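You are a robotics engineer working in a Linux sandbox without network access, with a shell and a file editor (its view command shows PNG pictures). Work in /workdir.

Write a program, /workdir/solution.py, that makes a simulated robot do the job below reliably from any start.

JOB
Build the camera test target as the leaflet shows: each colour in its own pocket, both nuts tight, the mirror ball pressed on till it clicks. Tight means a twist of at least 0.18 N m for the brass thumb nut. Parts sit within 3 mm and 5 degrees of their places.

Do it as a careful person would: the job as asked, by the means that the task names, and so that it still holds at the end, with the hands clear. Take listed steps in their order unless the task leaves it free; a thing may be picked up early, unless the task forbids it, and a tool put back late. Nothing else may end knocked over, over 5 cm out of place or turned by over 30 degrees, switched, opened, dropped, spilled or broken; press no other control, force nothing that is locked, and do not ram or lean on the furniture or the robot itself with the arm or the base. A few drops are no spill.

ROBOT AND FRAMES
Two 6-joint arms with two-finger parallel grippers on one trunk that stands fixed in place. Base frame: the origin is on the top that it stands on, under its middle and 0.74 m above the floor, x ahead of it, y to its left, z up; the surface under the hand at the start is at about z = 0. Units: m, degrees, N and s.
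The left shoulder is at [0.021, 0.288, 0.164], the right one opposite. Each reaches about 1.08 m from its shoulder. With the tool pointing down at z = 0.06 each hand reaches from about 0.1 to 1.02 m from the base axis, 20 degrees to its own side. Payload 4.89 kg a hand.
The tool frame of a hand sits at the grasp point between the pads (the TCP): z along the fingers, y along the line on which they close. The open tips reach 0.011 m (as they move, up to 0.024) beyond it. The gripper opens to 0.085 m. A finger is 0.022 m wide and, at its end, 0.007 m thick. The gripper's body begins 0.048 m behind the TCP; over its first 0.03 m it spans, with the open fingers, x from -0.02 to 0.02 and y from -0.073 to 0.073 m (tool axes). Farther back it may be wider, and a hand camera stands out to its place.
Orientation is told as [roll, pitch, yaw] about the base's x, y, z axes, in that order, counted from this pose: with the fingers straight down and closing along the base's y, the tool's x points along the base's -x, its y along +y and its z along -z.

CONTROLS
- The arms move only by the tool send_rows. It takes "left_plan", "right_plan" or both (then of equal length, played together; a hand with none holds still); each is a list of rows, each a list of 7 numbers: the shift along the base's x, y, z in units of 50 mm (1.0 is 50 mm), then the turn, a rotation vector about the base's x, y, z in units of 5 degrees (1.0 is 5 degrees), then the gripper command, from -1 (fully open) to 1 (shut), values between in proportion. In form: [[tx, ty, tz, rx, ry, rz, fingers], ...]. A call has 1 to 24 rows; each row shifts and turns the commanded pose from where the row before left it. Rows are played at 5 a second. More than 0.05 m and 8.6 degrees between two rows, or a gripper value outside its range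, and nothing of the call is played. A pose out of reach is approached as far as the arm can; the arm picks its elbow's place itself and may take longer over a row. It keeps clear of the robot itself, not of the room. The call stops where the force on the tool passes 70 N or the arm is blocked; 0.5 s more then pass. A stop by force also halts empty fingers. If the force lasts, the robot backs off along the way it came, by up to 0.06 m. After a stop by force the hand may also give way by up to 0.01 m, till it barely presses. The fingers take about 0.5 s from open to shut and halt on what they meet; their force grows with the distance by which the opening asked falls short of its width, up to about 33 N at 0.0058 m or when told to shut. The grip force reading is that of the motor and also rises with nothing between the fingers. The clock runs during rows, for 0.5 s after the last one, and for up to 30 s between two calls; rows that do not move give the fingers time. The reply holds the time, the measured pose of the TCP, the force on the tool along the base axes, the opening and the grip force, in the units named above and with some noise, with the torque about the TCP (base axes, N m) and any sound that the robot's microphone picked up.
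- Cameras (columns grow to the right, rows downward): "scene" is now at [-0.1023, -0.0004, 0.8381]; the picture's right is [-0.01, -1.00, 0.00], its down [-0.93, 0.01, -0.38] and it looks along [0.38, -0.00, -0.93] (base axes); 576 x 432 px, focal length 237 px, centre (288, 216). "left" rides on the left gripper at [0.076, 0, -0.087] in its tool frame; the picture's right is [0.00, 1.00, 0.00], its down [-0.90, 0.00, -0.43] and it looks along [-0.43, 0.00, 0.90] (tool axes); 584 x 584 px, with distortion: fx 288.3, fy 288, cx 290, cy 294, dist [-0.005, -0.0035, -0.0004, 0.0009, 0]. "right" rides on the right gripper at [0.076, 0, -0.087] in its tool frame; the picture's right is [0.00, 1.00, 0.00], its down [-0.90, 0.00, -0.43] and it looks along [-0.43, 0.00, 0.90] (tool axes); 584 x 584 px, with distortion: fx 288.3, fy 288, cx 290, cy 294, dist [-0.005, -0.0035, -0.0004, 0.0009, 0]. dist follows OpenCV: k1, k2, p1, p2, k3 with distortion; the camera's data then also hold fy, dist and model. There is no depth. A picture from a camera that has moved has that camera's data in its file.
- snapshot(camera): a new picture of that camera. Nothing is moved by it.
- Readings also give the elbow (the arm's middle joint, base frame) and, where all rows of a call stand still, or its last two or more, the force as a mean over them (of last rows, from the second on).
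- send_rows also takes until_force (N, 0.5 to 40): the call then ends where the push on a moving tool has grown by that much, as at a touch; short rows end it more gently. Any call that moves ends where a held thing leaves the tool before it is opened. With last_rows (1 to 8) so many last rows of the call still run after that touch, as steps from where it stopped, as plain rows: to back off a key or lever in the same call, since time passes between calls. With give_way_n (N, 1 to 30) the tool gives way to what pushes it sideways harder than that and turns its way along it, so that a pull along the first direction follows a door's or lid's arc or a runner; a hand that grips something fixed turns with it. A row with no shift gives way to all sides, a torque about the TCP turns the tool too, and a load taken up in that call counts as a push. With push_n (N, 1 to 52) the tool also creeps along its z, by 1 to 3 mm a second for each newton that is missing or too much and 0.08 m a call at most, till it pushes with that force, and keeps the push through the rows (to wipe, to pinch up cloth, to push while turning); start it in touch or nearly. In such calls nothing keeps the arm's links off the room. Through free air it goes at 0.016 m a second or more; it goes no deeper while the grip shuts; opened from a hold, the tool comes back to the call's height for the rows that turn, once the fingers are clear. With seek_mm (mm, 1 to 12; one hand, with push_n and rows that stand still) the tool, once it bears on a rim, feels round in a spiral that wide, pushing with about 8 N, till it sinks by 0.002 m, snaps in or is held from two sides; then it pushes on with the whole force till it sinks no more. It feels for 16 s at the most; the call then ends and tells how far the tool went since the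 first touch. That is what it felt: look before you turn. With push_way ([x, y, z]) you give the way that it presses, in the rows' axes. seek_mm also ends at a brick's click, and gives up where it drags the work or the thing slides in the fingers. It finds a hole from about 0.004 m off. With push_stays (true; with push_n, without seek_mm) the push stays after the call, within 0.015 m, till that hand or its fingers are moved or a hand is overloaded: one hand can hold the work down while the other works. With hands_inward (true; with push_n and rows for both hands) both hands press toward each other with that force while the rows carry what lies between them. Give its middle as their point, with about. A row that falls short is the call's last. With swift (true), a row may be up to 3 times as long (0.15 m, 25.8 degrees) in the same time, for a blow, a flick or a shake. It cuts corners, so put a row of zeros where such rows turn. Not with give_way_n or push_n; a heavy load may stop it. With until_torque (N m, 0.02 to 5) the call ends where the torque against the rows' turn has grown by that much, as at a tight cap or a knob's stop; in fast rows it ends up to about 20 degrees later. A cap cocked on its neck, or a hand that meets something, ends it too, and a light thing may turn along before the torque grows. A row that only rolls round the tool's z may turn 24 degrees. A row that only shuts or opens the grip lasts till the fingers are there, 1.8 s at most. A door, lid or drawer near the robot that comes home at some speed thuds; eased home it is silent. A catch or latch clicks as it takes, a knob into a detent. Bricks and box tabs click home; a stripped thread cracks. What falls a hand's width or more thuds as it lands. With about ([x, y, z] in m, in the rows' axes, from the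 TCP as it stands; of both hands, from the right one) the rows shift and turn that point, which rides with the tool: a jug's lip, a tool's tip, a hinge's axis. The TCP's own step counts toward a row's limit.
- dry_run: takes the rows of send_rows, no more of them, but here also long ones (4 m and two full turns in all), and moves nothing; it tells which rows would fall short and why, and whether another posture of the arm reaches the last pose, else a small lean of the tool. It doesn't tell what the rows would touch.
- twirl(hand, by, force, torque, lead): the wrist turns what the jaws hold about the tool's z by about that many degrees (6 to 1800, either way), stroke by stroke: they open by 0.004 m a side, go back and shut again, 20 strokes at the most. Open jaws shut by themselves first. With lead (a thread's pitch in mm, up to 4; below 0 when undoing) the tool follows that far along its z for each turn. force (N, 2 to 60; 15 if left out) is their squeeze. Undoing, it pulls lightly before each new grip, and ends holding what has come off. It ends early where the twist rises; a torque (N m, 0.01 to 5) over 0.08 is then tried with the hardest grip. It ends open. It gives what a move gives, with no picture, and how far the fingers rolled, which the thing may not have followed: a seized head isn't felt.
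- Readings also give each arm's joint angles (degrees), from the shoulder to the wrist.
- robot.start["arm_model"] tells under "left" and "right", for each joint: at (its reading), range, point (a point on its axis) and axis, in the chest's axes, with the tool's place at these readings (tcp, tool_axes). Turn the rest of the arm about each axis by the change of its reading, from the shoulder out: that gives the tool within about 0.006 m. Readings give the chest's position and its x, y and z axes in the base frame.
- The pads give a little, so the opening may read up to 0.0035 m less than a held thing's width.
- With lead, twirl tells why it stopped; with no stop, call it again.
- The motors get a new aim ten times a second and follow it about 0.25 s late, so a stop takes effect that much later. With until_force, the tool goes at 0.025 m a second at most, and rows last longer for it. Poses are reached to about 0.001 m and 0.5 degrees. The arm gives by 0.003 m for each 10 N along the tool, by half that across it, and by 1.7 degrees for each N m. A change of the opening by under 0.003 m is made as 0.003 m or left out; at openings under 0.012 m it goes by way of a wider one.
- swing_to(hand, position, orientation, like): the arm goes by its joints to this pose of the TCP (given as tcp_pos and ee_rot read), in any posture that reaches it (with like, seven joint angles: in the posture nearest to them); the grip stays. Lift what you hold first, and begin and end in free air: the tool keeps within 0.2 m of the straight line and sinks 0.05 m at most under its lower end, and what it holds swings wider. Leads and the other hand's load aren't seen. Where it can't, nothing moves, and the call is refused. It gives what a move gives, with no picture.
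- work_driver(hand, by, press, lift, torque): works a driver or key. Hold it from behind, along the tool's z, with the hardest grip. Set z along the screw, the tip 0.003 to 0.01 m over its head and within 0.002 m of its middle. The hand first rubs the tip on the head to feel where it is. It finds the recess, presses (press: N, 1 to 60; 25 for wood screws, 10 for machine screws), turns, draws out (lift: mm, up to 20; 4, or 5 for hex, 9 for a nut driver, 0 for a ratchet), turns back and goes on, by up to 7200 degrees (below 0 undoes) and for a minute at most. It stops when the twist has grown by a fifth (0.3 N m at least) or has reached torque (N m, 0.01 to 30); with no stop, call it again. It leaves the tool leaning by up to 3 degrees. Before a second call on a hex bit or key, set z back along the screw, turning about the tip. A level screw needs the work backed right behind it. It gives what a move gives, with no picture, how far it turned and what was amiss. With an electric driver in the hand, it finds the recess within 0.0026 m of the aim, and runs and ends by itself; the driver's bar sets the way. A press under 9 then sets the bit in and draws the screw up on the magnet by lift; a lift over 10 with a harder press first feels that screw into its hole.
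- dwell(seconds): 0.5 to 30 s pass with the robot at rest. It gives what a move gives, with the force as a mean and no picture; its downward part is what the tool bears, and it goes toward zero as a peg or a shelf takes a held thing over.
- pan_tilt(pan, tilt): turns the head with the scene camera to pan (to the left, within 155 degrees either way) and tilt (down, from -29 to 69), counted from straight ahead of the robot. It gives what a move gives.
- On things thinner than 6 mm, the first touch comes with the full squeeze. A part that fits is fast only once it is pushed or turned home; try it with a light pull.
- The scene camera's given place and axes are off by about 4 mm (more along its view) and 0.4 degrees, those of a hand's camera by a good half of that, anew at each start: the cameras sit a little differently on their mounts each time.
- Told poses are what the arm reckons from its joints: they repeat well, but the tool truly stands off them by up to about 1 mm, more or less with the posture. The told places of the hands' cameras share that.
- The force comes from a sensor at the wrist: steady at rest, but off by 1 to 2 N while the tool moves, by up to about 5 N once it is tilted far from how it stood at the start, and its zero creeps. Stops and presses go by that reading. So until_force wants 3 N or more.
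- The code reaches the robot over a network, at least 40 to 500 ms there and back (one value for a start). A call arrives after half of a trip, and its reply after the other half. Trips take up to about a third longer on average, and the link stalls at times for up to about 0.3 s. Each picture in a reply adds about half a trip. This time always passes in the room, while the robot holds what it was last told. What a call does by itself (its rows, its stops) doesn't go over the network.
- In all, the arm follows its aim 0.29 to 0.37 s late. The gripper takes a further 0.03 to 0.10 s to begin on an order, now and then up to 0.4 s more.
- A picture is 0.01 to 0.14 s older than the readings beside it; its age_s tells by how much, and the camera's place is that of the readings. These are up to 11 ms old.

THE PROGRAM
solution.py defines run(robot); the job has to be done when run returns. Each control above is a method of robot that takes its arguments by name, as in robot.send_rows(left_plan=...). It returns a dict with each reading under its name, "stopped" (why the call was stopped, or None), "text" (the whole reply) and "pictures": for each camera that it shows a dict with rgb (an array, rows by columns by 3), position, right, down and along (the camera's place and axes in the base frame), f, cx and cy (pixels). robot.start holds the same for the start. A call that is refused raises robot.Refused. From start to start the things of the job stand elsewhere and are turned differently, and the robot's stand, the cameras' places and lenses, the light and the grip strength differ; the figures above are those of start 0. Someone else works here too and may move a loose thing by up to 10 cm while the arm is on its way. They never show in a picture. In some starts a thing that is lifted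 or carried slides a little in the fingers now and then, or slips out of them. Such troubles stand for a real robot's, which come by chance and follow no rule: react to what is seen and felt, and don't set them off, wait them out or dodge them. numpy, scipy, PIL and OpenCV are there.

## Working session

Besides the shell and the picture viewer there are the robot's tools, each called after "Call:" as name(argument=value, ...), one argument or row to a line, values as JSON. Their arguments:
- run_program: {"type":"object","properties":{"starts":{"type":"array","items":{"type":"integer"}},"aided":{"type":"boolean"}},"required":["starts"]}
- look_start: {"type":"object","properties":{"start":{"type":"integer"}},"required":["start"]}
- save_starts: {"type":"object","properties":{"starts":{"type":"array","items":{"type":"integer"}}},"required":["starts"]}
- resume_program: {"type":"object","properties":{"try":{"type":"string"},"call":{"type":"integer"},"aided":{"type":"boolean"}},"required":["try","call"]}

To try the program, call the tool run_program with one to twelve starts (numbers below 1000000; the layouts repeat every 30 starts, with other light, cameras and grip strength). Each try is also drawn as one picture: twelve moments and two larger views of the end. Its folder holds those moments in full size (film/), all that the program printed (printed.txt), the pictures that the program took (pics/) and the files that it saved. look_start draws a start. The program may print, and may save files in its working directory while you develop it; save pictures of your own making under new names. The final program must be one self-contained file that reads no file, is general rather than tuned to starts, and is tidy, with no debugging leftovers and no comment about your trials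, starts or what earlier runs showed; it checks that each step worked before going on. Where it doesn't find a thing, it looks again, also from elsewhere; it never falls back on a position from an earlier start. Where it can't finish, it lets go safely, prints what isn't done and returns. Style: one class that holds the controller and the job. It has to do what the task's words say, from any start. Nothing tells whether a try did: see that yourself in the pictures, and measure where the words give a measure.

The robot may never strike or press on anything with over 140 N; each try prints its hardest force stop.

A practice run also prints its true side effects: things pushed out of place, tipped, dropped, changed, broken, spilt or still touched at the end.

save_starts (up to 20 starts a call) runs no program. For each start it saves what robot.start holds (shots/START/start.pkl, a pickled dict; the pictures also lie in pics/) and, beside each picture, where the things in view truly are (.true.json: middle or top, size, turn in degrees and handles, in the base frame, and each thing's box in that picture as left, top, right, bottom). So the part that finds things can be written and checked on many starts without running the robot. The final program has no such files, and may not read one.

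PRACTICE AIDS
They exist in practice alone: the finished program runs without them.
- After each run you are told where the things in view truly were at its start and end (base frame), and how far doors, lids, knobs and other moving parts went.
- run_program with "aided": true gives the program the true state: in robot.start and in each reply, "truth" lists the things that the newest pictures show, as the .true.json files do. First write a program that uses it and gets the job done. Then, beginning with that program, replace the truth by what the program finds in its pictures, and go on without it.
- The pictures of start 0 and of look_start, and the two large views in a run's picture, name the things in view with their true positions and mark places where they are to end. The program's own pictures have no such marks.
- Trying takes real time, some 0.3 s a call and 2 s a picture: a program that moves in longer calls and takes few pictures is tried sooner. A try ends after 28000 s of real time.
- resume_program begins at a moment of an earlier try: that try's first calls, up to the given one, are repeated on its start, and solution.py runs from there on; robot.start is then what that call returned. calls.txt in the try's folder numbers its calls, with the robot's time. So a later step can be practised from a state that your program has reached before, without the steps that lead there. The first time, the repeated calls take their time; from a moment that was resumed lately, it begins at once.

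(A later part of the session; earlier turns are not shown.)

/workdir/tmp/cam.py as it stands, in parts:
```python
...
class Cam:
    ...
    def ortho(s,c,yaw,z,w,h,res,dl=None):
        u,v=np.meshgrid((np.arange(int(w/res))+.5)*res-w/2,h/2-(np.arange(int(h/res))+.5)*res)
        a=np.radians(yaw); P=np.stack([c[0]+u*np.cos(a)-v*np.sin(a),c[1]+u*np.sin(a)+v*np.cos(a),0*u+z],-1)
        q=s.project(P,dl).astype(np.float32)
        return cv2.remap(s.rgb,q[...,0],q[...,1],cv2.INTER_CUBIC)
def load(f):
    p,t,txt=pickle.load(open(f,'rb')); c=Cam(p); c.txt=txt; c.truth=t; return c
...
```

```bash
cd /workdir; cat tmp/cam.py tmp/ba.py tmp/up.py; cat solution.py | tail -80
```

```text
import numpy as np, cv2, pickle, json, re
from scipy.spatial.transform import Rotation as Rot
class Cam:
    def __init__(s,p):
        s.rgb=p['rgb']; s.p=np.array(p['position'],float)
        M=np.array([p['right'],p['down'],p['along']],float).T
        u,_,v=np.linalg.svd(M); s.R=u@v
        s.f=np.array([p['f'],p.get('fy',p['f'])]); s.c=np.array([p['cx'],p['cy']]); s.d=np.array(p.get('dist',[0]*5),float)
    def project(s,P,dl=None):
        Q=(np.asarray(P,float)-s.p)@s.R
        if dl is not None: Q=(Q-dl[:3])@Rot.from_rotvec(dl[3:]).as_matrix()
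        x,y=Q[...,0]/Q[...,2],Q[...,1]/Q[...,2]; k1,k2,p1,p2,k3=s.d
        r2=x*x+y*y; a=1+r2*(k1+r2*(k2+r2*k3))
        return np.stack([x*a+2*p1*x*y+p2*(r2+2*x*x),y*a+p1*(r2+2*y*y)+2*p2*x*y],-1)*s.f+s.c
    def ortho(s,c,yaw,z,w,h,res,dl=None):
        u,v=np.meshgrid((np.arange(int(w/res))+.5)*res-w/2,h/2-(np.arange(int(h/res))+.5)*res)
        a=np.radians(yaw); P=np.stack([c[0]+u*np.cos(a)-v*np.sin(a),c[1]+u*np.sin(a)+v*np.cos(a),0*u+z],-1)
        q=s.project(P,dl).astype(np.float32)
        return cv2.remap(s.rgb,q[...,0],q[...,1],cv2.INTER_CUBIC)
def load(f):
    p,t,txt=pickle.load(open(f,'rb')); c=Cam(p); c.txt=txt; c.truth=t; return c
def grid(im,w,h,res,step=0.01):
    im=im.copy()
    for k in range(-30,31):
        x=int(round((k*step+w/2)/res)); y=int(round((h/2-k*step)/res))
        col=(255,0,0) if k%5==0 else (0,160,0)
        ov=im.copy(); cv2.line(ov,(x,0),(x,im.shape[0]),col,1); cv2.line(ov,(0,y),(im.shape[1],y),col,1); im=cv2.addWeighted(im,.6,ov,.4,0)
    return im
from cam import *
from scipy.optimize import least_squares
from scipy.ndimage import map_coordinates, gaussian_filter1d
def seg(a,b,n,m=0.12):
    a,b=np.array(a,float),np.array(b,float); t=np.linspace(m,1-m,n)[:,None]
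    return np.hstack([a+(b-a)*t,np.tile((b-a)/np.linalg.norm(b-a),(n,1))])
def rect(cx,cy,z,w,h,n,m=0.12):
    c=[(cx-w/2,cy-h/2,z),(cx+w/2,cy-h/2,z),(cx+w/2,cy+h/2,z),(cx-w/2,cy+h/2,z)]
    return np.vstack([seg(c[i],c[(i+1)%4],n,m) for i in range(4)])
def circ(cx,cy,z,r,n):
    a=np.arange(n)*2*np.pi/n
    return np.stack([cx+r*np.cos(a),cy+r*np.sin(a),z+0*a,-np.sin(a),np.cos(a),0*a],1)
def place(E,x,y,yaw):
    R=Rot.from_euler('z',yaw).as_matrix(); return np.hstack([E[:,:3]@R.T+[x,y,0],E[:,3:]@R.T])
def measure(c,E,dl,r):
    q=c.project(E[:,:3],dl); t=c.project(E[:,:3]+1e-4*E[:,3:],dl)-q; t/=np.linalg.norm(t,axis=1)[:,None]; n=np.stack([-t[:,1],t[:,0]],1)
    s=np.arange(-r-1,r+1.01,.25); w=np.arange(-2,3)
    X=(q[:,None,None]+s[None,:,None,None]*n[:,None,None]+w[None,None,:,None]*t[:,None,None]).astype(np.float32)
    im=cv2.GaussianBlur(c.rgb.astype(np.float32),(0,0),.7)
    pr=np.stack([map_coordinates(im[...,k],[X[...,1],X[...,0]],order=1,mode='nearest') for k in range(3)],-1).mean(2)
    g=np.linalg.norm(gaussian_filter1d(pr,1.5,axis=1,order=1),axis=-1)*4
    k=np.argmax((g*np.exp(-.5*(s/r)**2))[:,4:-4],1)+4; i=np.arange(len(q))
    for _ in range(2): k=np.clip(k+(g[i,np.minimum(k+1,len(s)-1)]>g[i,k])-(g[i,k-1]>g[i,k]).astype(int),1,len(s)-2)
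    a,b,d=g[i,k-1],g[i,k],g[i,k+1]; off=s[k]+.25*np.clip((a-d)/(2*(a-2*b+d)-1e-9),-1,1)
    ok=(b>3)&(q[:,0]>8)&(q[:,0]<576)&(q[:,1]>8)&((q[:,1]<335)|((q[:,1]<480)&(abs(q[:,0]-285)<85)))&(((E[:,:3]-c.p)@c.R)[:,2]>.02)
    return q+n*off[:,None],n,ok
def draw(c,E,dl,sc=3):
    im=cv2.resize(np.clip((c.rgb/255.)**.7*255,0,255).astype(np.uint8),None,fx=sc,fy=sc,interpolation=cv2.INTER_CUBIC)
    for p in c.project(E[:,:3],dl):
        if np.all(np.abs(p)<2000): cv2.circle(im,(int(round((p[0]+.5)*sc-.5)),int(round((p[1]+.5)*sc-.5))),1,(255,0,0),-1)
    return im[:,:,::-1]
def adjust(cams,model,x0,names,radii=(12,8,5,3,2,1.5,1.5),dl0=np.zeros(6),fixcam=False):
    x=np.r_[dl0,x0,np.zeros(3*len(cams))]; m=len(x0)
    for it,r in enumerate(radii):
        E=model(x[6:6+m]); sh=lambda x,i:np.r_[x[6+m+3*i:9+m+3*i],0,0,0]
        M=[measure(c,E+sh(x,i),x[:6],r) for i,c in enumerate(cams)]
        def res(x):
            E=model(x[6:6+m])
            return np.concatenate([((c.project((E+sh(x,i))[ok,:3],x[:6])-q[ok])*n[ok]).sum(1) for i,(c,(q,n,ok)) in enumerate(zip(cams,M))]+[x[6+m:]/.0003]*4+[(x[6:6+m]-x0)/(.0001 if it<2 else .02)*(np.arange(m)>2),(x[:6]-dl0)/(1e-5 if fixcam else 1)])
        s=least_squares(res,x,loss='soft_l1',f_scale=r/6,x_scale=.001,max_nfev=15); x=s.x
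    print('cam mm',(x[:3]*1e3).round(2),'deg',np.degrees(x[3:6]).round(3),'med',np.median(abs(s.fun)).round(3))
    print({k:round(v*1e3,2) for k,v in zip(names,x[6:6+m])}); print((x[6+m:].reshape(-1,3)*1e3).round(2).tolist())
    return x
if __name__=='__main__':
    D='../runs/007_start0/'
    cams=[load(D+f'b{k}.pkl') for k in range(11)]
    def model(p):
        x,y,yaw,z,pw,pu,pv,v0,su,sv,sw=p
        E=[rect(0,0,z,.236,.18,30,.03)]+[rect(i*pu,v0+j*pv,z,pw,pw,5) for i in(-1,0,1) for j in(-.5,.5)]+[rect(i*su,sv,z,sw,sw,12) for i in(-1,1)]
        return place(np.vstack(E),x,y,yaw)
    x=adjust(cams,model,np.array([.23,.019,np.radians(-93.4),.016,.038,.056,.056,-.024,.062,.064,.046]),'x y yaw z pw pu pv v0 su sv sw'.split())
    np.save('x_base.npy',x)
    cams=[load(D+f'm{k}.pkl') for k in range(6)]
    def model(p):
        x,y,yaw,z,pw,pu,pv,hu,hr=p
        E=[rect(0,0,z,.232,.112,30,.03)]+[rect(i*pu,j*pv,z,pw,pw,5) for i in(-1,0,1) for j in(-.5,.5)]+[circ(i*hu,0,z,hr,16) for i in(-1,1)]
        return place(np.vstack(E),x,y,yaw)
    y=adjust(cams,model,np.array([.298,.315,np.radians(-90),.018,.03,.056,.056,.104,.0037]),'x y yaw z pw pu pv hu hr'.split(),dl0=x[:6],fixcam=True,radii=(5,3,2,1.5,1.5))
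    np.save('x_mask.npy',y)
import sys,cv2,numpy as np
# up.py out scale rot files...
out=sys.argv[1]; sc=float(sys.argv[2]); rot=int(sys.argv[3]); ims=[]
for f in sys.argv[4:]:
    box=None
    if '@' in f: f,b=f.split('@'); box=list(map(int,b.split(',')))
    im=cv2.imread(f)
    if box: im=im[box[1]:box[3],box[0]:box[2]]
    if rot: im=im[::-1,::-1]
    ims.append(cv2.resize(im,None,fx=sc,fy=sc,interpolation=cv2.INTER_CUBIC))
H=max(i.shape[0] for i in ims); W=max(i.shape[1] for i in ims)
ims=[cv2.copyMakeBorder(i,0,H-i.shape[0],0,W-i.shape[1],0) for i in ims]
n=len(ims); c=n if n<=2 else (2 if n==4 else (3 if n<=9 else 4))
while len(ims)%c: ims.append(np.zeros_like(ims[0]))
cv2.imwrite(out,np.vstack([np.hstack(ims[i:i+c]) for i in range(0,len(ims),c)]))
        if name:
            cv2.imwrite(name+'.png',p['rgb'][:,:,::-1]); pickle.dump((p,r.get('truth'),s.last['text']),open(name+'.pkl','wb'))
        return p
    def camat(s,h,c,R,**kw):
        return s.move(h,np.array(c)-R@np.array([0.076,0,-0.087]),R,**kw)
def dry(h,hand,ps,g=-1):
    p0,Ra=h.pose(hand); rows=[]
    for p,R in ps:
        w=Rot.from_matrix(R@Ra.T).as_rotvec(degrees=True)
        rows.append(list((np.array(p)-p0)/0.05)+list(w/5)+[g]); p0,Ra=np.array(p),R
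    t=h.r.dry_run(**{hand+'_plan':rows})['text']
    for a,b in (('hand would fall short',''),('degrees about the base axes',''),('no clear posture reaches the last pose from here','NOPOST'),('another posture of the arm reaches the last pose','OTHER'),('it does with the tool turned by','LEAN'),('the arm would meet',''),(' and 0.0 degrees',''),('every row is in reach','OK')): t=t.replace(a,b)
    return t
def fk(m,q):
    R=np.eye(3); t=np.zeros(3); pts=[]
    for a,p,ax,v in zip(m['at'],m['point'],m['axis'],q):
        p=np.array(p); pts.append(R@p+t+[0,0,0.164])
        Q=Rot.from_rotvec(np.array(ax)*np.radians(v-a)).as_matrix()
        t=t+R@(p-Q@p); R=R@Q
    return R@np.array(m['tcp'])+t+[0,0,0.164],R@np.array(m['tool_axes']).T,pts
def rpy(R): return Rot.from_matrix(R@R0).as_euler('xyz',degrees=True)
def st(h,hand,tag=''):
    r=h.last; ex=[l for l in r['text'].split('\n') if not l.startswith(('left_','right_','chest','time_s','head pan','left joints','right joints'))]
    print(tag,'t',r['time_s'],r[hand+'_tcp_pos'],r[hand+'_ee_rot'],'F',r[hand+'_contact_force'],'T',r[hand+'_torque'],'gap',r[hand+'_finger_gap'],r[hand+'_gripper_force'],[e.replace('the commanded pose now lies on the row\'s line, as far along as the tool got','').replace('the force on the tool changed by as much as was asked','TOUCH') for e in ex])
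def G(gap): return float(np.clip(1-2*gap/0.085,-1,1))
def PL(u,v,z):
    a=-1.63131; return np.array([.23+u*np.cos(a)-v*np.sin(a),.01821+u*np.sin(a)+v*np.cos(a),z])
def tr(h,hand,*names):
    t=h.r.snapshot(camera=hand).get('truth') or []
    print('   truth',[(x['name'],x['centre'],x['yaw'],x['tilt'],x['foot_top_z']) for x in t if any(n in x['name'] for n in names)])
class H2(H):
    def __init__(s,robot):
        super().__init__(robot); s.cmd={a:H.pose(s,a) for a in('left','right')}
    def pose(s,h): return s.cmd[h]
    def sync(s,h): s.cmd[h]=H.pose(s,h)
    def move(s,h,p=None,R=None,**kw):
        p0,R0_=s.cmd[h]; p=p0 if p is None else np.array(p,float); R=R0_ if R is None else R
        r=super().move(h,p,R,**kw)
        if r['stopped'] or 'out of reach' in r['text']:
            d=p-p0; t=np.clip((H.pose(s,h)[0]-p0)@d/max(d@d,1e-12),0,1); p=p0+t*d
        s.cmd[h]=(p,R); return r
    def err(s,h):
        p,R=H.pose(s,h); return ((p-s.cmd[h][0])*1e3).round(1).tolist(),Rot.from_matrix(R@s.cmd[h][1].T).as_rotvec(degrees=True).round(1).tolist()
def run(robot):
    h=H2(robot); a='left'; h.g['right']=0; h.g[a]=G(.036)
    def blend():
        p,R=H.pose(h,a); h.cmd[a]=((p+h.cmd[a][0])/2,h.cmd[a][1])
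    h.move(a,h.cmd[a][0]+[0,0,.08]); h.move(a,None,ori(0,0,-90)); h.move(a,None,ori(0,0,0)); blend()
    p=[.196,.4005]; u=.104
    R=ori(0,35,0); tip=np.array(p+[.015])-R[:,2]*0.0205
    h.move(a,[.28,.3,.15],R,g=G(.04)); blend()
    h.move(a,tip+[0,0,.05],R); blend()
    h.move(a,tip,R,until_force=5)
    h.move(a,g=1); off=H.pose(h,a)[0]-np.array(p+[.004])
    h.move(a,tip+[0,0,.1],R); blend()
    h.move(a,PL(u,-.024,.1)+off,R); blend()
    h.move(a,PL(u,-.024,.05)+off,R,still=1); blend()
    h.move(a,PL(u,-.024,.03)+off,R,until_force=4); st(h,a,'insert'); print(PL(u,-.024,.038)+off)
    h.move(a,g=G(.036))
    h.move(a,PL(u,-.024,.08)+off,R); tr(h,a,'nut')
    def at(u,z):
        h.move(a,h.cmd[a][0]*[1,1,0]+[0,0,.1],g=G(.036)); h.move(a,PL(u,-.024,.1),ori(0,0,85)); blend(); h.move(a,PL(u,-.024,z+.03),until_force=4)
    def stroke(by):
        p=h.cmd[a][0]
        h.move(a,g=G(.023))
        n=int(np.ceil(by/22)); rows=[[0,0,-by/360*.001/n/.05,0,0,-by/n/5,G(.023)]]*n+[[0]*6+[G(.023)]]+[[0]*6+[G(.034)]]*2+[[0,0,0,0,0,by/n/5,G(.034)]]*n
        h.call('send_rows',left_plan=rows); h.cmd[a]=(p-[0,0,by/360*.001],h.cmd[a][1]); h.g[a]=G(.034)
    at(.104,.038)
    for i in range(12): stroke(165)
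    st(h,a,'run2'); tr(h,a,'nut','mask','base')
    at(-.104,.037)
    for i in range(10): stroke(162)
    st(h,a,'run1'); tr(h,a,'nut','mask','base')
    for k,u in enumerate((-.104,.104,-.104,.104,-.104,.104)):
        at(u,.032); h.move(a,g=1); out=[]
        for i in range(16):
            h.move(a,None,Rot.from_euler('z',-10,degrees=True).as_matrix()@h.cmd[a][1],astep=5,still=2); out.append(h.last['left_torque'][2])
            if out[-1]>(0.1 if k<2 else 0.33): break
        print(u,out); h.move(a,g=G(.036)); tr(h,a,'nut','mask','base')
    h.move(a,h.cmd[a][0]+[0,0,.08]); h.move(a,[.26,0.02,.16],ori(0,0,0)); h.snap(a,'both')
```

View /workdir/start0/pics/000_scene.png

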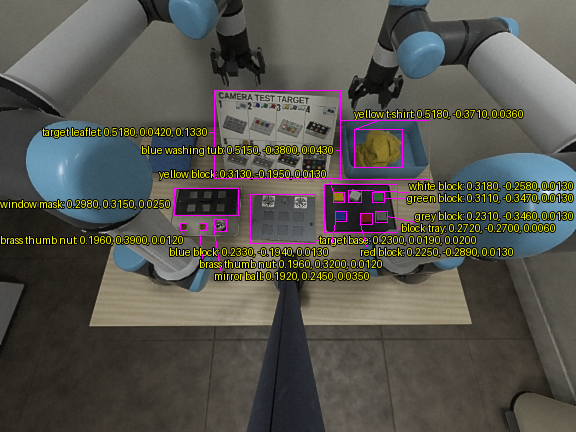

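```bash
cd /workdir; cat shots/0/pics/000_scene.true.json | head -c 7000; ls runs/007_start0 runs/008_start0 runs/009_start0 runs/010_start0; python3 tmp/up.py tmp/a.png 1 1 runs/007_start0/b0.png runs/007_start0/b3.png runs/007_start0/m0.png runs/007_start0/m7.png runs/008_start0/pics/001_right.png runs/009_start0/mask_hover.png
```

```text
{"time_s": 0.0, "things": [{"name": "target base", "centre": [0.23, 0.019, 0.02], "size": [0.236, 0.18, 0.041], "yaw": -93.0, "tilt": 0, "foot_top_z": [0.0, 0.041], "box": [250, 194, 315, 243]}, {"name": "red block", "centre": [0.225, -0.289, 0.013], "size": [0.036, 0.036, 0.018], "yaw": 92.0, "tilt": 0, "foot_top_z": [0.004, 0.022], "box": [360, 213, 372, 224]}, {"name": "green block", "centre": [0.311, -0.347, 0.013], "size": [0.036, 0.036, 0.018], "yaw": -91.0, "tilt": 0, "foot_top_z": [0.004, 0.022], "box": [372, 192, 384, 202]}, {"name": "blue block", "centre": [0.233, -0.194, 0.013], "size": [0.036, 0.036, 0.018], "yaw": -91.0, "tilt": 0, "foot_top_z": [0.004, 0.022], "box": [335, 211, 346, 221]}, {"name": "white block", "centre": [0.318, -0.258, 0.013], "size": [0.036, 0.036, 0.018], "yaw": 151.0, "tilt": 0, "foot_top_z": [0.004, 0.022], "box": [348, 190, 361, 202]}, {"name": "grey block", "centre": [0.231, -0.346, 0.013], "size": [0.036, 0.036, 0.018], "yaw": -91.0, "tilt": 0, "foot_top_z": [0.004, 0.022], "box": [375, 211, 387, 222]}, {"name": "yellow block", "centre": [0.313, -0.195, 0.013], "size": [0.036, 0.036, 0.018], "yaw": -91.0, "tilt": 0, "foot_top_z": [0.004, 0.022], "box": [333, 192, 344, 202]}, {"name": "window mask", "centre": [0.298, 0.315, 0.025], "size": [0.232, 0.112, 0.02], "yaw": -90.0, "tilt": 0, "foot_top_z": [0.015, 0.035], "box": [174, 188, 238, 215]}, {"name": "brass thumb nut", "centre": [0.196, 0.39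, 0.012], "size": [0.026, 0.026, 0.016], "yaw": -90.0, "tilt": 0, "foot_top_z": [0.004, 0.02], "box": [180, 223, 187, 230]}, {"name": "brass thumb nut", "centre": [0.196, 0.32, 0.012], "size": [0.026, 0.026, 0.016], "yaw": -90.0, "tilt": 0, "foot_top_z": [0.004, 0.02], "box": [199, 223, 206, 230]}, {"name": "mirror ball", "centre": [0.192, 0.245, 0.035], "size": [0.04, 0.04, 0.062], "yaw": -90.0, "tilt": 0, "foot_top_z": [0.004, 0.066], "box": [214, 219, 226, 231]}, {"name": "target leaflet", "centre": [0.518, 0.042, 0.133], "size": [0.42, 0.193, 0.265], "yaw": -95.0, "tilt": 0, "foot_top_z": [0.0, 0.265], "box": [214, 90, 340, 178]}, {"name": "yellow t-shirt", "centre": [0.518, -0.371, 0.036], "corners": [[0.417, -0.32, 0.008], [0.565, -0.488, 0.012], [0.617, -0.406, 0.006], [0.447, -0.271, 0.008]], "top_z": 0.115, "own_corners": [[0.439, -0.375, 0.005], [0.511, -0.367, 0.005], [0.567, -0.469, 0.005], [0.463, -0.294, 0.005]], "lies_open": 0.2, "neck": [0.602, -0.394, 0.009], "box": [354, 129, 402, 167]}, {"name": "blue washing tub", "centre": [0.515, -0.38, 0.043], "size": [0.3, 0.23, 0.085], "yaw": -90.0, "tilt": 0, "foot_top_z": [0.0, 0.085], "box": [340, 120, 429, 179]}, {"name": "block tray", "centre": [0.272, -0.27, 0.006], "size": [0.26, 0.2, 0.012], "yaw": -91.0, "tilt": 0, "foot_top_z": [0.0, 0.012], "box": [324, 184, 397, 232]}]}runs/007_start0:
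b0.pkl
b0.png
b1.pkl
b1.png
b10.pkl
b10.png
b2.pkl
b2.png
b3.pkl
b3.png
b4.pkl
b4.png
b5.pkl
b5.png
b6.pkl
b6.png
b7.pkl
b7.png
b8.pkl
b8.png
b9.pkl
b9.png
calls.txt
film
film.png
m0.pkl
m0.png
m1.pkl
m1.png
m2.pkl
m2.png
m3.pkl
m3.png
m4.pkl
m4.png
m5.pkl
m5.png
m6.pkl
m6.png
m7.pkl
m7.png
m8.pkl
m8.png
pics
printed.txt
solution.py

runs/008_start0:
blue_held.pkl
blue_held.png
blue_hover.pkl
blue_hover.png
calls.txt
film
film.png
gap0.pkl
gap0.png
gap12.pkl
gap12.png
gap26.pkl
gap26.png
gap36.pkl
gap36.png
gap50.pkl
gap50.png
gap70.pkl
gap70.png
green_held.pkl
green_held.png
green_hover.pkl
green_hover.png
grey_held.pkl
grey_held.png
grey_hover.pkl
grey_hover.png
pics
printed.txt
red_held.pkl
red_held.png
red_hover.pkl
red_hover.png
solution.py
white_held.pkl
white_held.png
white_hover.pkl
white_hover.png
yellow_held.pkl
yellow_held.png
yellow_hover.pkl
yellow_hover.png

runs/009_start0:
calls.txt
film
film.png
mask_held.pkl
mask_held.png
mask_hover.pkl
mask_hover.png
mask_on.pkl
mask_on.png
n0_held.pkl
n0_held.png
n0_hover.pkl
n0_hover.png
n0_on.pkl
n0_on.png
n0_over.pkl
n0_over.png
pics
printed.txt
solution.py

runs/010_start0:
ball_held.pkl
ball_held.png
ball_hover.pkl
ball_hover.png
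ball_on.pkl
ball_on.png
ball_over.pkl
ball_over.png
calls.txt
film
film.png
pics
printed.txt
solution.py
tight.pkl
tight.png[ WARN:0@0.036] global loadsave.cpp:275 findDecoder imread_('runs/008_start0/pics/001_right.png'): can't open/read file: check file path/integrity
Traceback (most recent call last):
  File "/workdir/tmp/up.py", line 9, in <module>
    if rot: im=im[::-1,::-1]
               ~~^^^^^^^^^^^
TypeError: 'NoneType' object is not subscriptable
```

```bash
cd /workdir; python3 tmp/up.py tmp/a.png 1 1 runs/007_start0/b0.png runs/007_start0/b3.png runs/007_start0/m0.png runs/007_start0/m7.png runs/008_start0/red_hover.png runs/009_start0/mask_hover.png; python3 tmp/up.py tmp/b.png 1 1 runs/008_start0/gap0.png runs/008_start0/gap50.png runs/008_start0/white_held.png runs/009_start0/n0_hover.png runs/010_start0/ball_hover.png runs/012_start0/both.png
```

```text
(no output)
```

View /workdir/tmp/a.png

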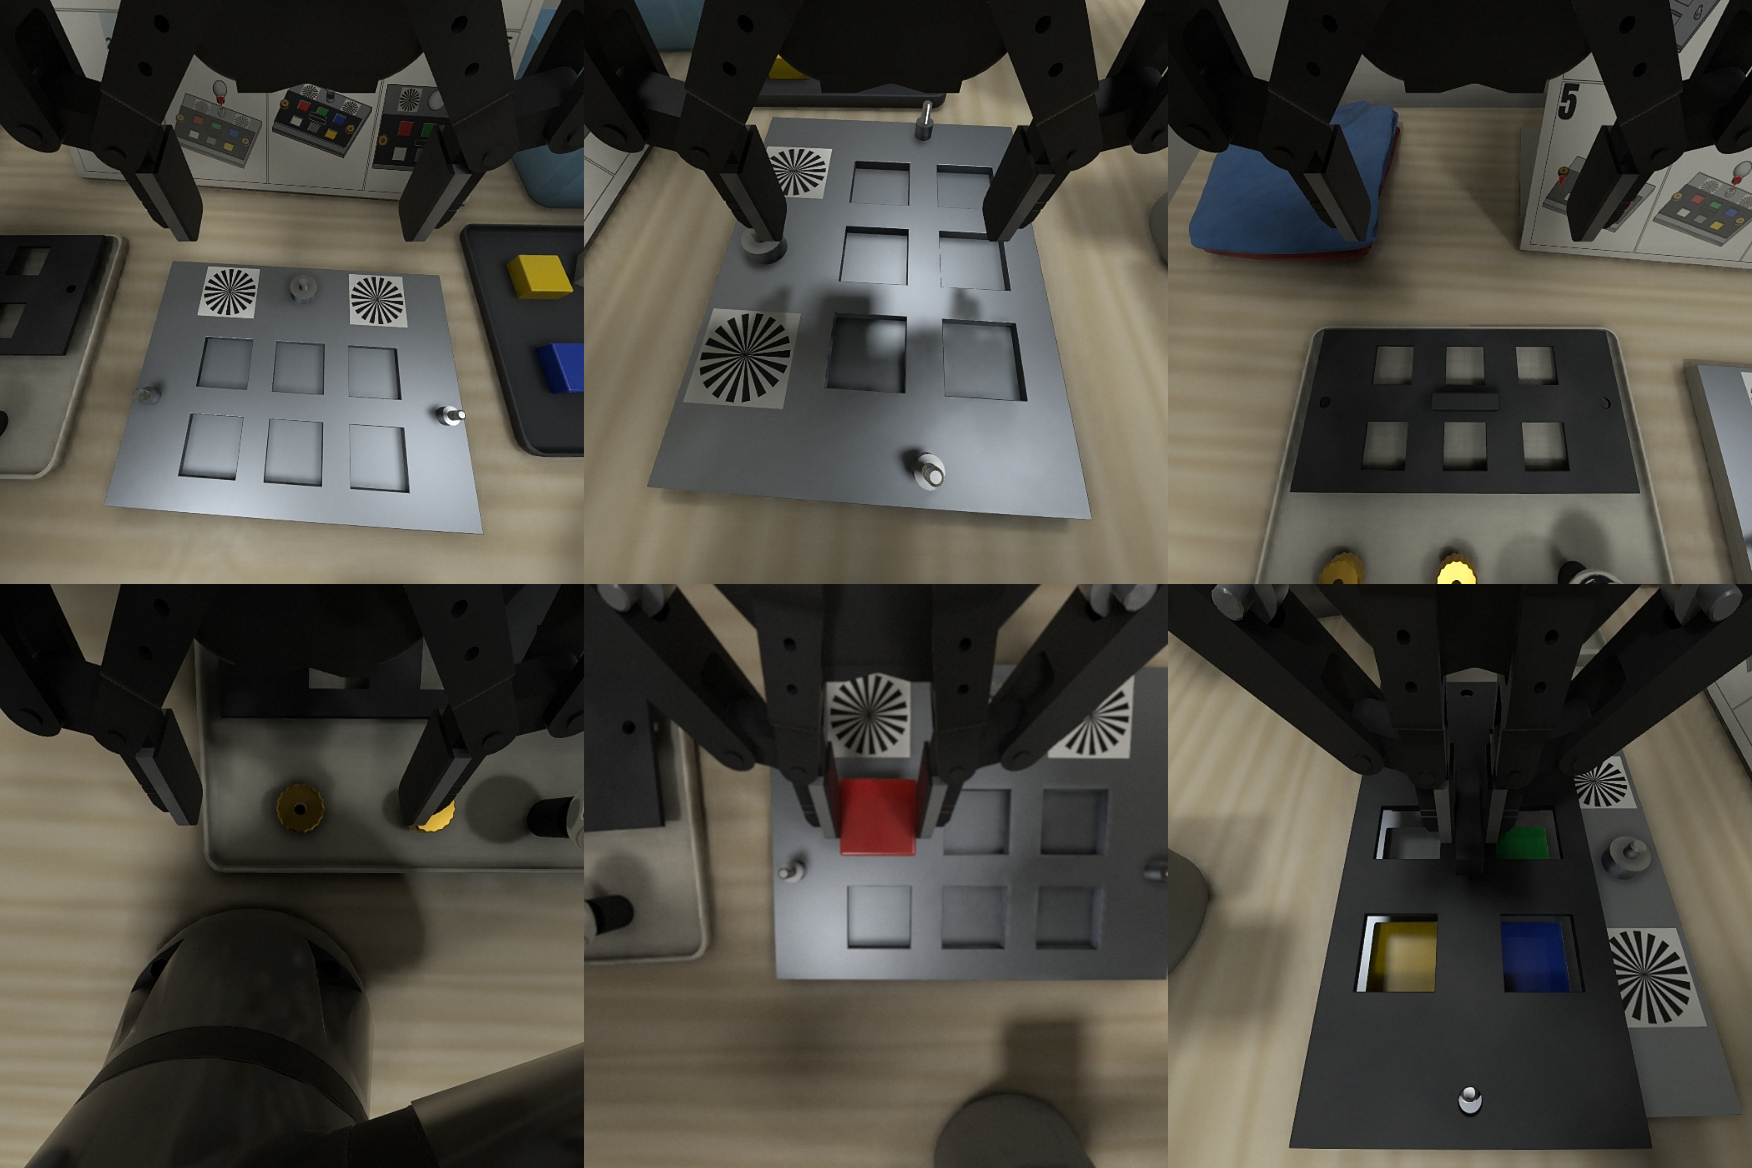

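View /workdir/tmp/b.png

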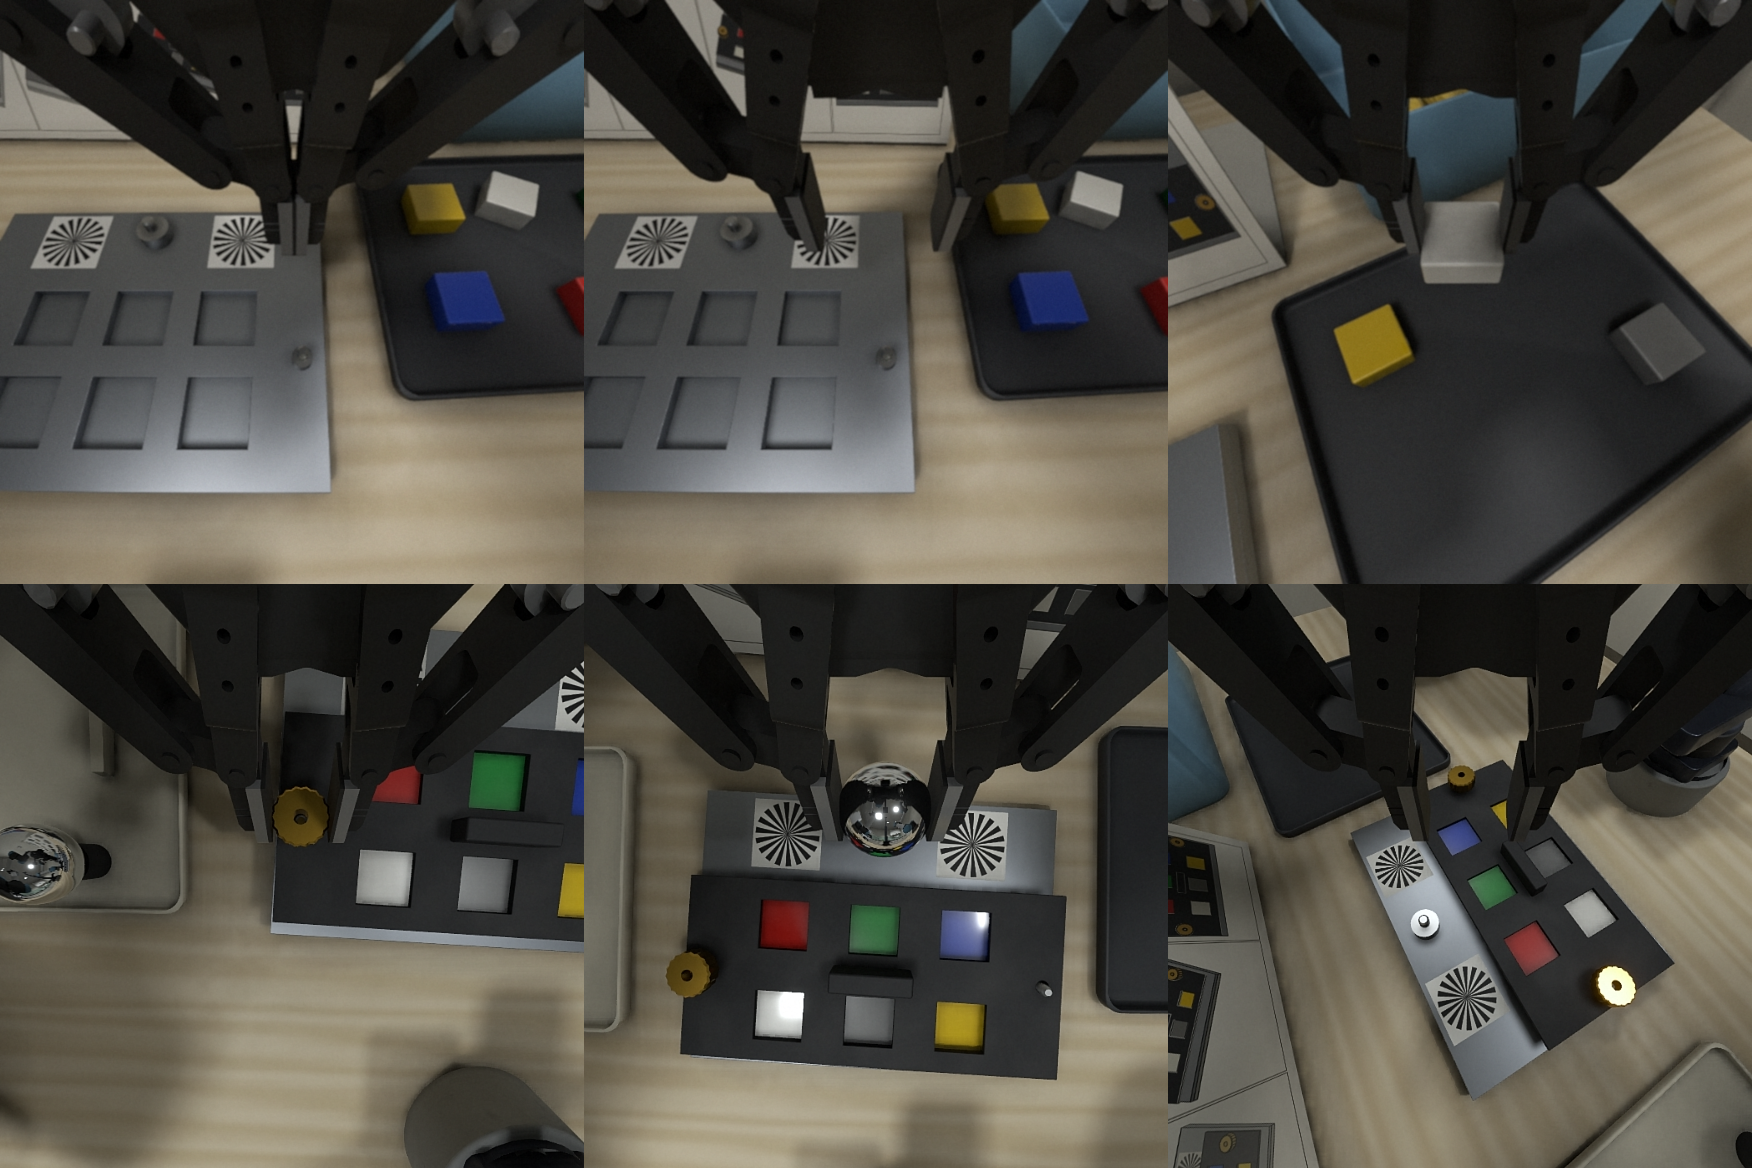

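```bash
cd /workdir; df -h . | tail -1; ls runs/007_start0/pics | head -4; cat runs/007_start0/pics/$(ls runs/007_start0/pics | grep json | tail -1); cat > tmp/t6.py <<'E'
import json,numpy as np,glob,pickle
def corners(t):
    a=np.radians(t['yaw']); R=np.array([[np.cos(a),-np.sin(a)],[np.sin(a),np.cos(a)]])
    return np.array([[i,j] for i in(-.5,.5) for j in(-.5,.5)])*t['size'][:2]@R.T+t['centre'][:2]
for s in range(30):
    T={}
    for f in glob.glob(f'shots/{s}/pics/*.true.json'):
        for t in json.load(open(f))['things']: T[t['name']+(str(t['centre']) if 'nut' in t['name'] else '')]=t
    o=[s]
    for n,t in T.items():
        if 'size' in t and any(k in n for k in('tub','leaflet','base','block tray','mask')):
            c=corners(t); o.append(f"{n.split()[-1]} x{c[:,0].min():.2f}..{c[:,0].max():.2f} y{c[:,1].min():.2f}..{c[:,1].max():.2f}"+(f" {t['yaw']:.0f}" if 'base' in n else ''))
    bl=[t['centre'][0] for n,t in T.items() if n.endswith(' block')]
    print(*o,'blk',max(bl) if bl else None,[n for n in T if not any(k in n for k in('tub','leaflet','base','block','mask','nut','ball','yellow t'))])
E
python3 tmp/t6.py; cat > tmp/t7.py <<'E'
import sys; sys.path.insert(0,'tmp')
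from cam import *
x=np.load('tmp/x_base.npy'); print(x[6:17])
ims=[]
for k in (3,0,4):
  c=load(f'runs/007_start0/b{k}.pkl'); a=x[8]
  for u in(-.062,.062):
    cc=x[6:8]+np.array([[np.cos(a),-np.sin(a)],[np.sin(a),np.cos(a)]])@[u,.063]
    im=c.ortho(cc,np.degrees(a),.017,.06,.06,.0002,x[:6]); ims.append(im)
    th=np.arange(720)*np.pi/360; g=im.mean(2).astype(np.float32)
    pr=np.mean([cv2.remap(g,(149.5+r/.2*np.cos(th)).astype(np.float32)[None],(149.5-r/.2*np.sin(th)).astype(np.float32)[None],1)[0] for r in(14,16,18)],0)
    F=np.fft.rfft(pr); n=np.argmax(abs(F[5:]))+5; print(k,u,n,np.degrees(np.angle(F[n])))
cv2.imwrite('tmp/a.png',np.hstack(ims)[:,:,::-1])
E
python3 tmp/t7.py
```

```text
/dev/vda        252G  1.7G   80G   3% /
000_left.json
000_left.png
000_right.json
000_right.png
{"position": [0.1977, 0.2439, 0.2347], "right": [-0.0025, 1.0, 0.0002], "down": [0.9864, 0.0025, -0.1641], "along": [-0.1641, -0.0003, -0.9864], "f": 288.3, "cx": 290.0, "cy": 294.0, "fy": 288.0, "dist": [-0.005, -0.0035, -0.0004, 0.0009, 0], "model": "radial", "age_s": 0.043}0 base x0.13..0.33 y-0.10..0.14 -93 mask x0.24..0.35 y0.20..0.43 leaflet x0.40..0.63 y-0.18..0.26 tub x0.40..0.63 y-0.53..-0.23 tray x0.17..0.37 y-0.40..-0.14 blk 0.318 []
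1 base x0.15..0.36 y-0.15..0.11 -98 mask x0.29..0.42 y0.19..0.42 leaflet x0.44..0.69 y-0.24..0.20 tub x0.45..0.68 y-0.58..-0.28 tray x0.20..0.41 y-0.45..-0.17 tray x0.19..0.42 y0.12..0.41 blk 0.35 []
2 base x0.09..0.36 y-0.17..0.06 167 mask x0.21..0.35 y0.09..0.33 leaflet x0.39..0.65 y-0.28..0.17 tub x0.40..0.63 y-0.63..-0.33 tray x0.12..0.36 y0.07..0.36 tray x0.14..0.37 y-0.48..-0.20 blk 0.299 []
3 base x0.15..0.42 y-0.15..0.09 -165 mask x0.28..0.40 y0.15..0.38 leaflet x0.49..0.69 y-0.17..0.25 tub x0.45..0.68 y-0.58..-0.28 tray x0.20..0.42 y-0.45..-0.18 tray x0.20..0.41 y0.13..0.40 blk 0.354 ['folded blue t-shirt']
4 base x0.19..0.45 y-0.18..0.04 -171 mask x0.29..0.41 y0.10..0.33 leaflet x0.47..0.69 y-0.23..0.20 tub x0.45..0.68 y-0.63..-0.33 tray x0.21..0.41 y0.08..0.35 blk 0.306 ['folded blue t-shirt']
5 base x0.14..0.40 y-0.08..0.14 -10 mask x0.24..0.36 y0.17..0.40 leaflet x0.44..0.65 y-0.20..0.23 tub x0.40..0.63 y-0.53..-0.23 tray x0.13..0.35 y-0.38..-0.10 blk 0.29 ['folded blue t-shirt']
6 base x0.21..0.40 y-0.14..0.11 -95 mask x0.29..0.40 y0.15..0.38 leaflet x0.48..0.68 y-0.18..0.24 tub x0.45..0.68 y-0.58..-0.28 tray x0.21..0.41 y0.14..0.40 tray x0.20..0.40 y-0.45..-0.18 blk 0.349 []
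7 base x0.14..0.33 y-0.10..0.15 -93 mask x0.24..0.35 y0.20..0.43 leaflet x0.43..0.66 y-0.15..0.29 tub x0.40..0.63 y-0.53..-0.23 tray x0.16..0.36 y0.18..0.45 blk 0.282 ['folded blue t-shirt']
8 base x0.12..0.38 y-0.13..0.08 172 mask x0.29..0.40 y0.15..0.38 leaflet x0.48..0.70 y-0.26..0.17 tub x0.45..0.68 y-0.58..-0.28 tray x0.19..0.41 y-0.44..-0.16 tray x0.21..0.41 y0.14..0.40 blk 0.347 []
9 base x0.15..0.35 y-0.10..0.15 94 mask x0.29..0.40 y0.20..0.43 tub x0.45..0.68 y-0.53..-0.23 leaflet x0.48..0.70 y-0.20..0.23 blk 0.363 ['folded blue t-shirt', 'folded red t-shirt']
10 base x0.16..0.37 y-0.15..0.10 -96 mask x0.24..0.39 y0.14..0.39 leaflet x0.51..0.71 y-0.19..0.24 tub x0.45..0.68 y-0.58..-0.28 tray x0.16..0.40 y0.12..0.41 blk 0.365 ['folded blue t-shirt']
11 base x0.16..0.35 y-0.09..0.15 -91 mask x0.24..0.35 y0.20..0.43 leaflet x0.38..0.58 y-0.19..0.23 tub x0.40..0.63 y-0.53..-0.23 tray x0.16..0.36 y0.18..0.45 blk 0.29 ['folded blue t-shirt']
12 base x0.12..0.40 y-0.10..0.16 -22 mask x0.23..0.35 y0.20..0.43 leaflet x0.43..0.66 y-0.20..0.24 tub x0.40..0.63 y-0.53..-0.23 blk 0.313 ['folded blue t-shirt', 'folded red t-shirt']
13 base x0.15..0.44 y-0.05..0.22 152 mask x0.29..0.40 y0.25..0.48 leaflet x0.48..0.70 y-0.16..0.27 tray x0.21..0.41 y0.23..0.49 tub x0.45..0.68 y-0.48..-0.18 blk 0.36 ['folded blue t-shirt']
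14 base x0.16..0.41 y-0.10..0.10 6 mask x0.29..0.41 y0.13..0.37 leaflet x0.46..0.65 y-0.19..0.23 tub x0.45..0.68 y-0.58..-0.28 tray x0.19..0.41 y0.13..0.40 blk 0.353 ['folded blue t-shirt', 'folded red t-shirt']
15 base x0.16..0.37 y-0.05..0.21 -97 mask x0.28..0.45 y0.27..0.52 tub x0.45..0.68 y-0.48..-0.18 leaflet x0.52..0.71 y-0.16..0.26 tray x0.21..0.43 y-0.34..-0.07 blk 0.365 ['folded blue t-shirt']
16 base x0.15..0.33 y-0.08..0.16 -89 mask x0.23..0.39 y0.24..0.49 tub x0.40..0.63 y-0.53..-0.23 leaflet x0.43..0.64 y-0.14..0.28 blk 0.303 ['folded blue t-shirt', 'folded red t-shirt']
17 base x0.17..0.41 y-0.12..0.07 3 mask x0.29..0.41 y0.15..0.39 leaflet x0.50..0.70 y-0.22..0.20 tub x0.45..0.68 y-0.58..-0.28 tray x0.21..0.43 y-0.45..-0.18 tray x0.21..0.42 y0.13..0.40 blk 0.362 []
18 base x0.16..0.36 y-0.10..0.15 94 mask x0.25..0.37 y0.20..0.43 leaflet x0.45..0.65 y-0.19..0.23 tub x0.45..0.68 y-0.53..-0.23 tray x0.19..0.42 y-0.40..-0.12 blk 0.355 ['folded blue t-shirt']
19 base x0.15..0.34 y-0.10..0.15 -86 mask x0.24..0.35 y0.20..0.43 leaflet x0.43..0.66 y-0.21..0.23 tub x0.40..0.63 y-0.53..-0.23 blk 0.303 ['folded blue t-shirt', 'folded red t-shirt']
20 base x0.14..0.33 y-0.08..0.16 -87 mask x0.23..0.35 y0.20..0.43 leaflet x0.40..0.63 y-0.15..0.29 tub x0.40..0.63 y-0.53..-0.23 tray x0.15..0.35 y0.18..0.45 blk 0.298 ['folded blue t-shirt', 'folded red t-shirt']
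21 base x0.15..0.35 y-0.14..0.11 -84 mask x0.26..0.37 y0.15..0.38 tub x0.45..0.68 y-0.58..-0.28 leaflet x0.46..0.67 y-0.19..0.23 blk 0.327 ['folded blue t-shirt', 'folded red t-shirt']
22 base x0.15..0.41 y-0.12..0.09 8 mask x0.24..0.39 y0.14..0.39 tub x0.45..0.68 y-0.58..-0.28 leaflet x0.47..0.70 y-0.25..0.19 blk 0.36 ['folded blue t-shirt', 'folded red t-shirt']
23 base x0.18..0.44 y-0.03..0.18 9 mask x0.28..0.39 y0.20..0.43 leaflet x0.50..0.70 y-0.14..0.28 tub x0.45..0.68 y-0.48..-0.18 tray x0.18..0.38 y0.23..0.49 tray x0.20..0.42 y-0.35..-0.07 blk 0.36 ['folded blue t-shirt', 'folded red t-shirt']
24 base x0.16..0.41 y-0.11..0.17 108 mask x0.24..0.35 y0.20..0.43 leaflet x0.45..0.66 y-0.17..0.26 tub x0.40..0.63 y-0.53..-0.23 tray x0.16..0.36 y0.18..0.45 blk 0.32 ['folded blue t-shirt']
25 base x0.18..0.45 y-0.04..0.19 -167 mask x0.28..0.39 y0.25..0.48 leaflet x0.47..0.69 y-0.15..0.28 tub x0.45..0.68 y-0.48..-0.18 blk 0.355 ['folded blue t-shirt', 'folded red t-shirt']
26 base x0.11..0.29 y-0.08..0.16 -89 mask x0.24..0.35 y0.20..0.43 leaflet x0.40..0.65 y-0.21..0.24 tub x0.40..0.63 y-0.53..-0.23 tray x0.16..0.36 y0.18..0.45 blk 0.312 ['folded blue t-shirt']
27 base x0.16..0.39 y-0.15..0.12 -103 mask x0.27..0.39 y0.17..0.41 leaflet x0.43..0.67 y-0.19..0.25 tub x0.45..0.68 y-0.58..-0.28 blk 0.335 ['folded blue t-shirt', 'folded red t-shirt']
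28 base x0.17..0.41 y-0.09..0.11 177 mask x0.29..0.40 y0.15..0.38 leaflet x0.47..0.69 y-0.22..0.22 tub x0.45..0.68 y-0.58..-0.28 tray x0.20..0.43 y-0.44..-0.16 tray x0.21..0.41 y0.14..0.40 blk 0.368 []
29 base x0.11..0.40 y-0.16..0.11 -153 mask x0.27..0.40 y0.14..0.38 leaflet x0.48..0.68 y-0.21..0.22 tub x0.45..0.68 y-0.58..-0.28 tray x0.19..0.41 y0.13..0.40 tray x0.21..0.42 y-0.43..-0.17 blk 0.358 []
[ 0.22999917  0.0182086  -1.63131387  0.01724542  0.03804518  0.05597919
  0.05595807 -0.02432239  0.06217917  0.06309158  0.04626855]
3 -0.062 18 -89.47667
3 0.062 18 -115.27204
0 -0.062 18 -90.37468
0 0.062 18 -91.0033
4 -0.062 18 -87.194435
4 0.062 17 112.1612
```

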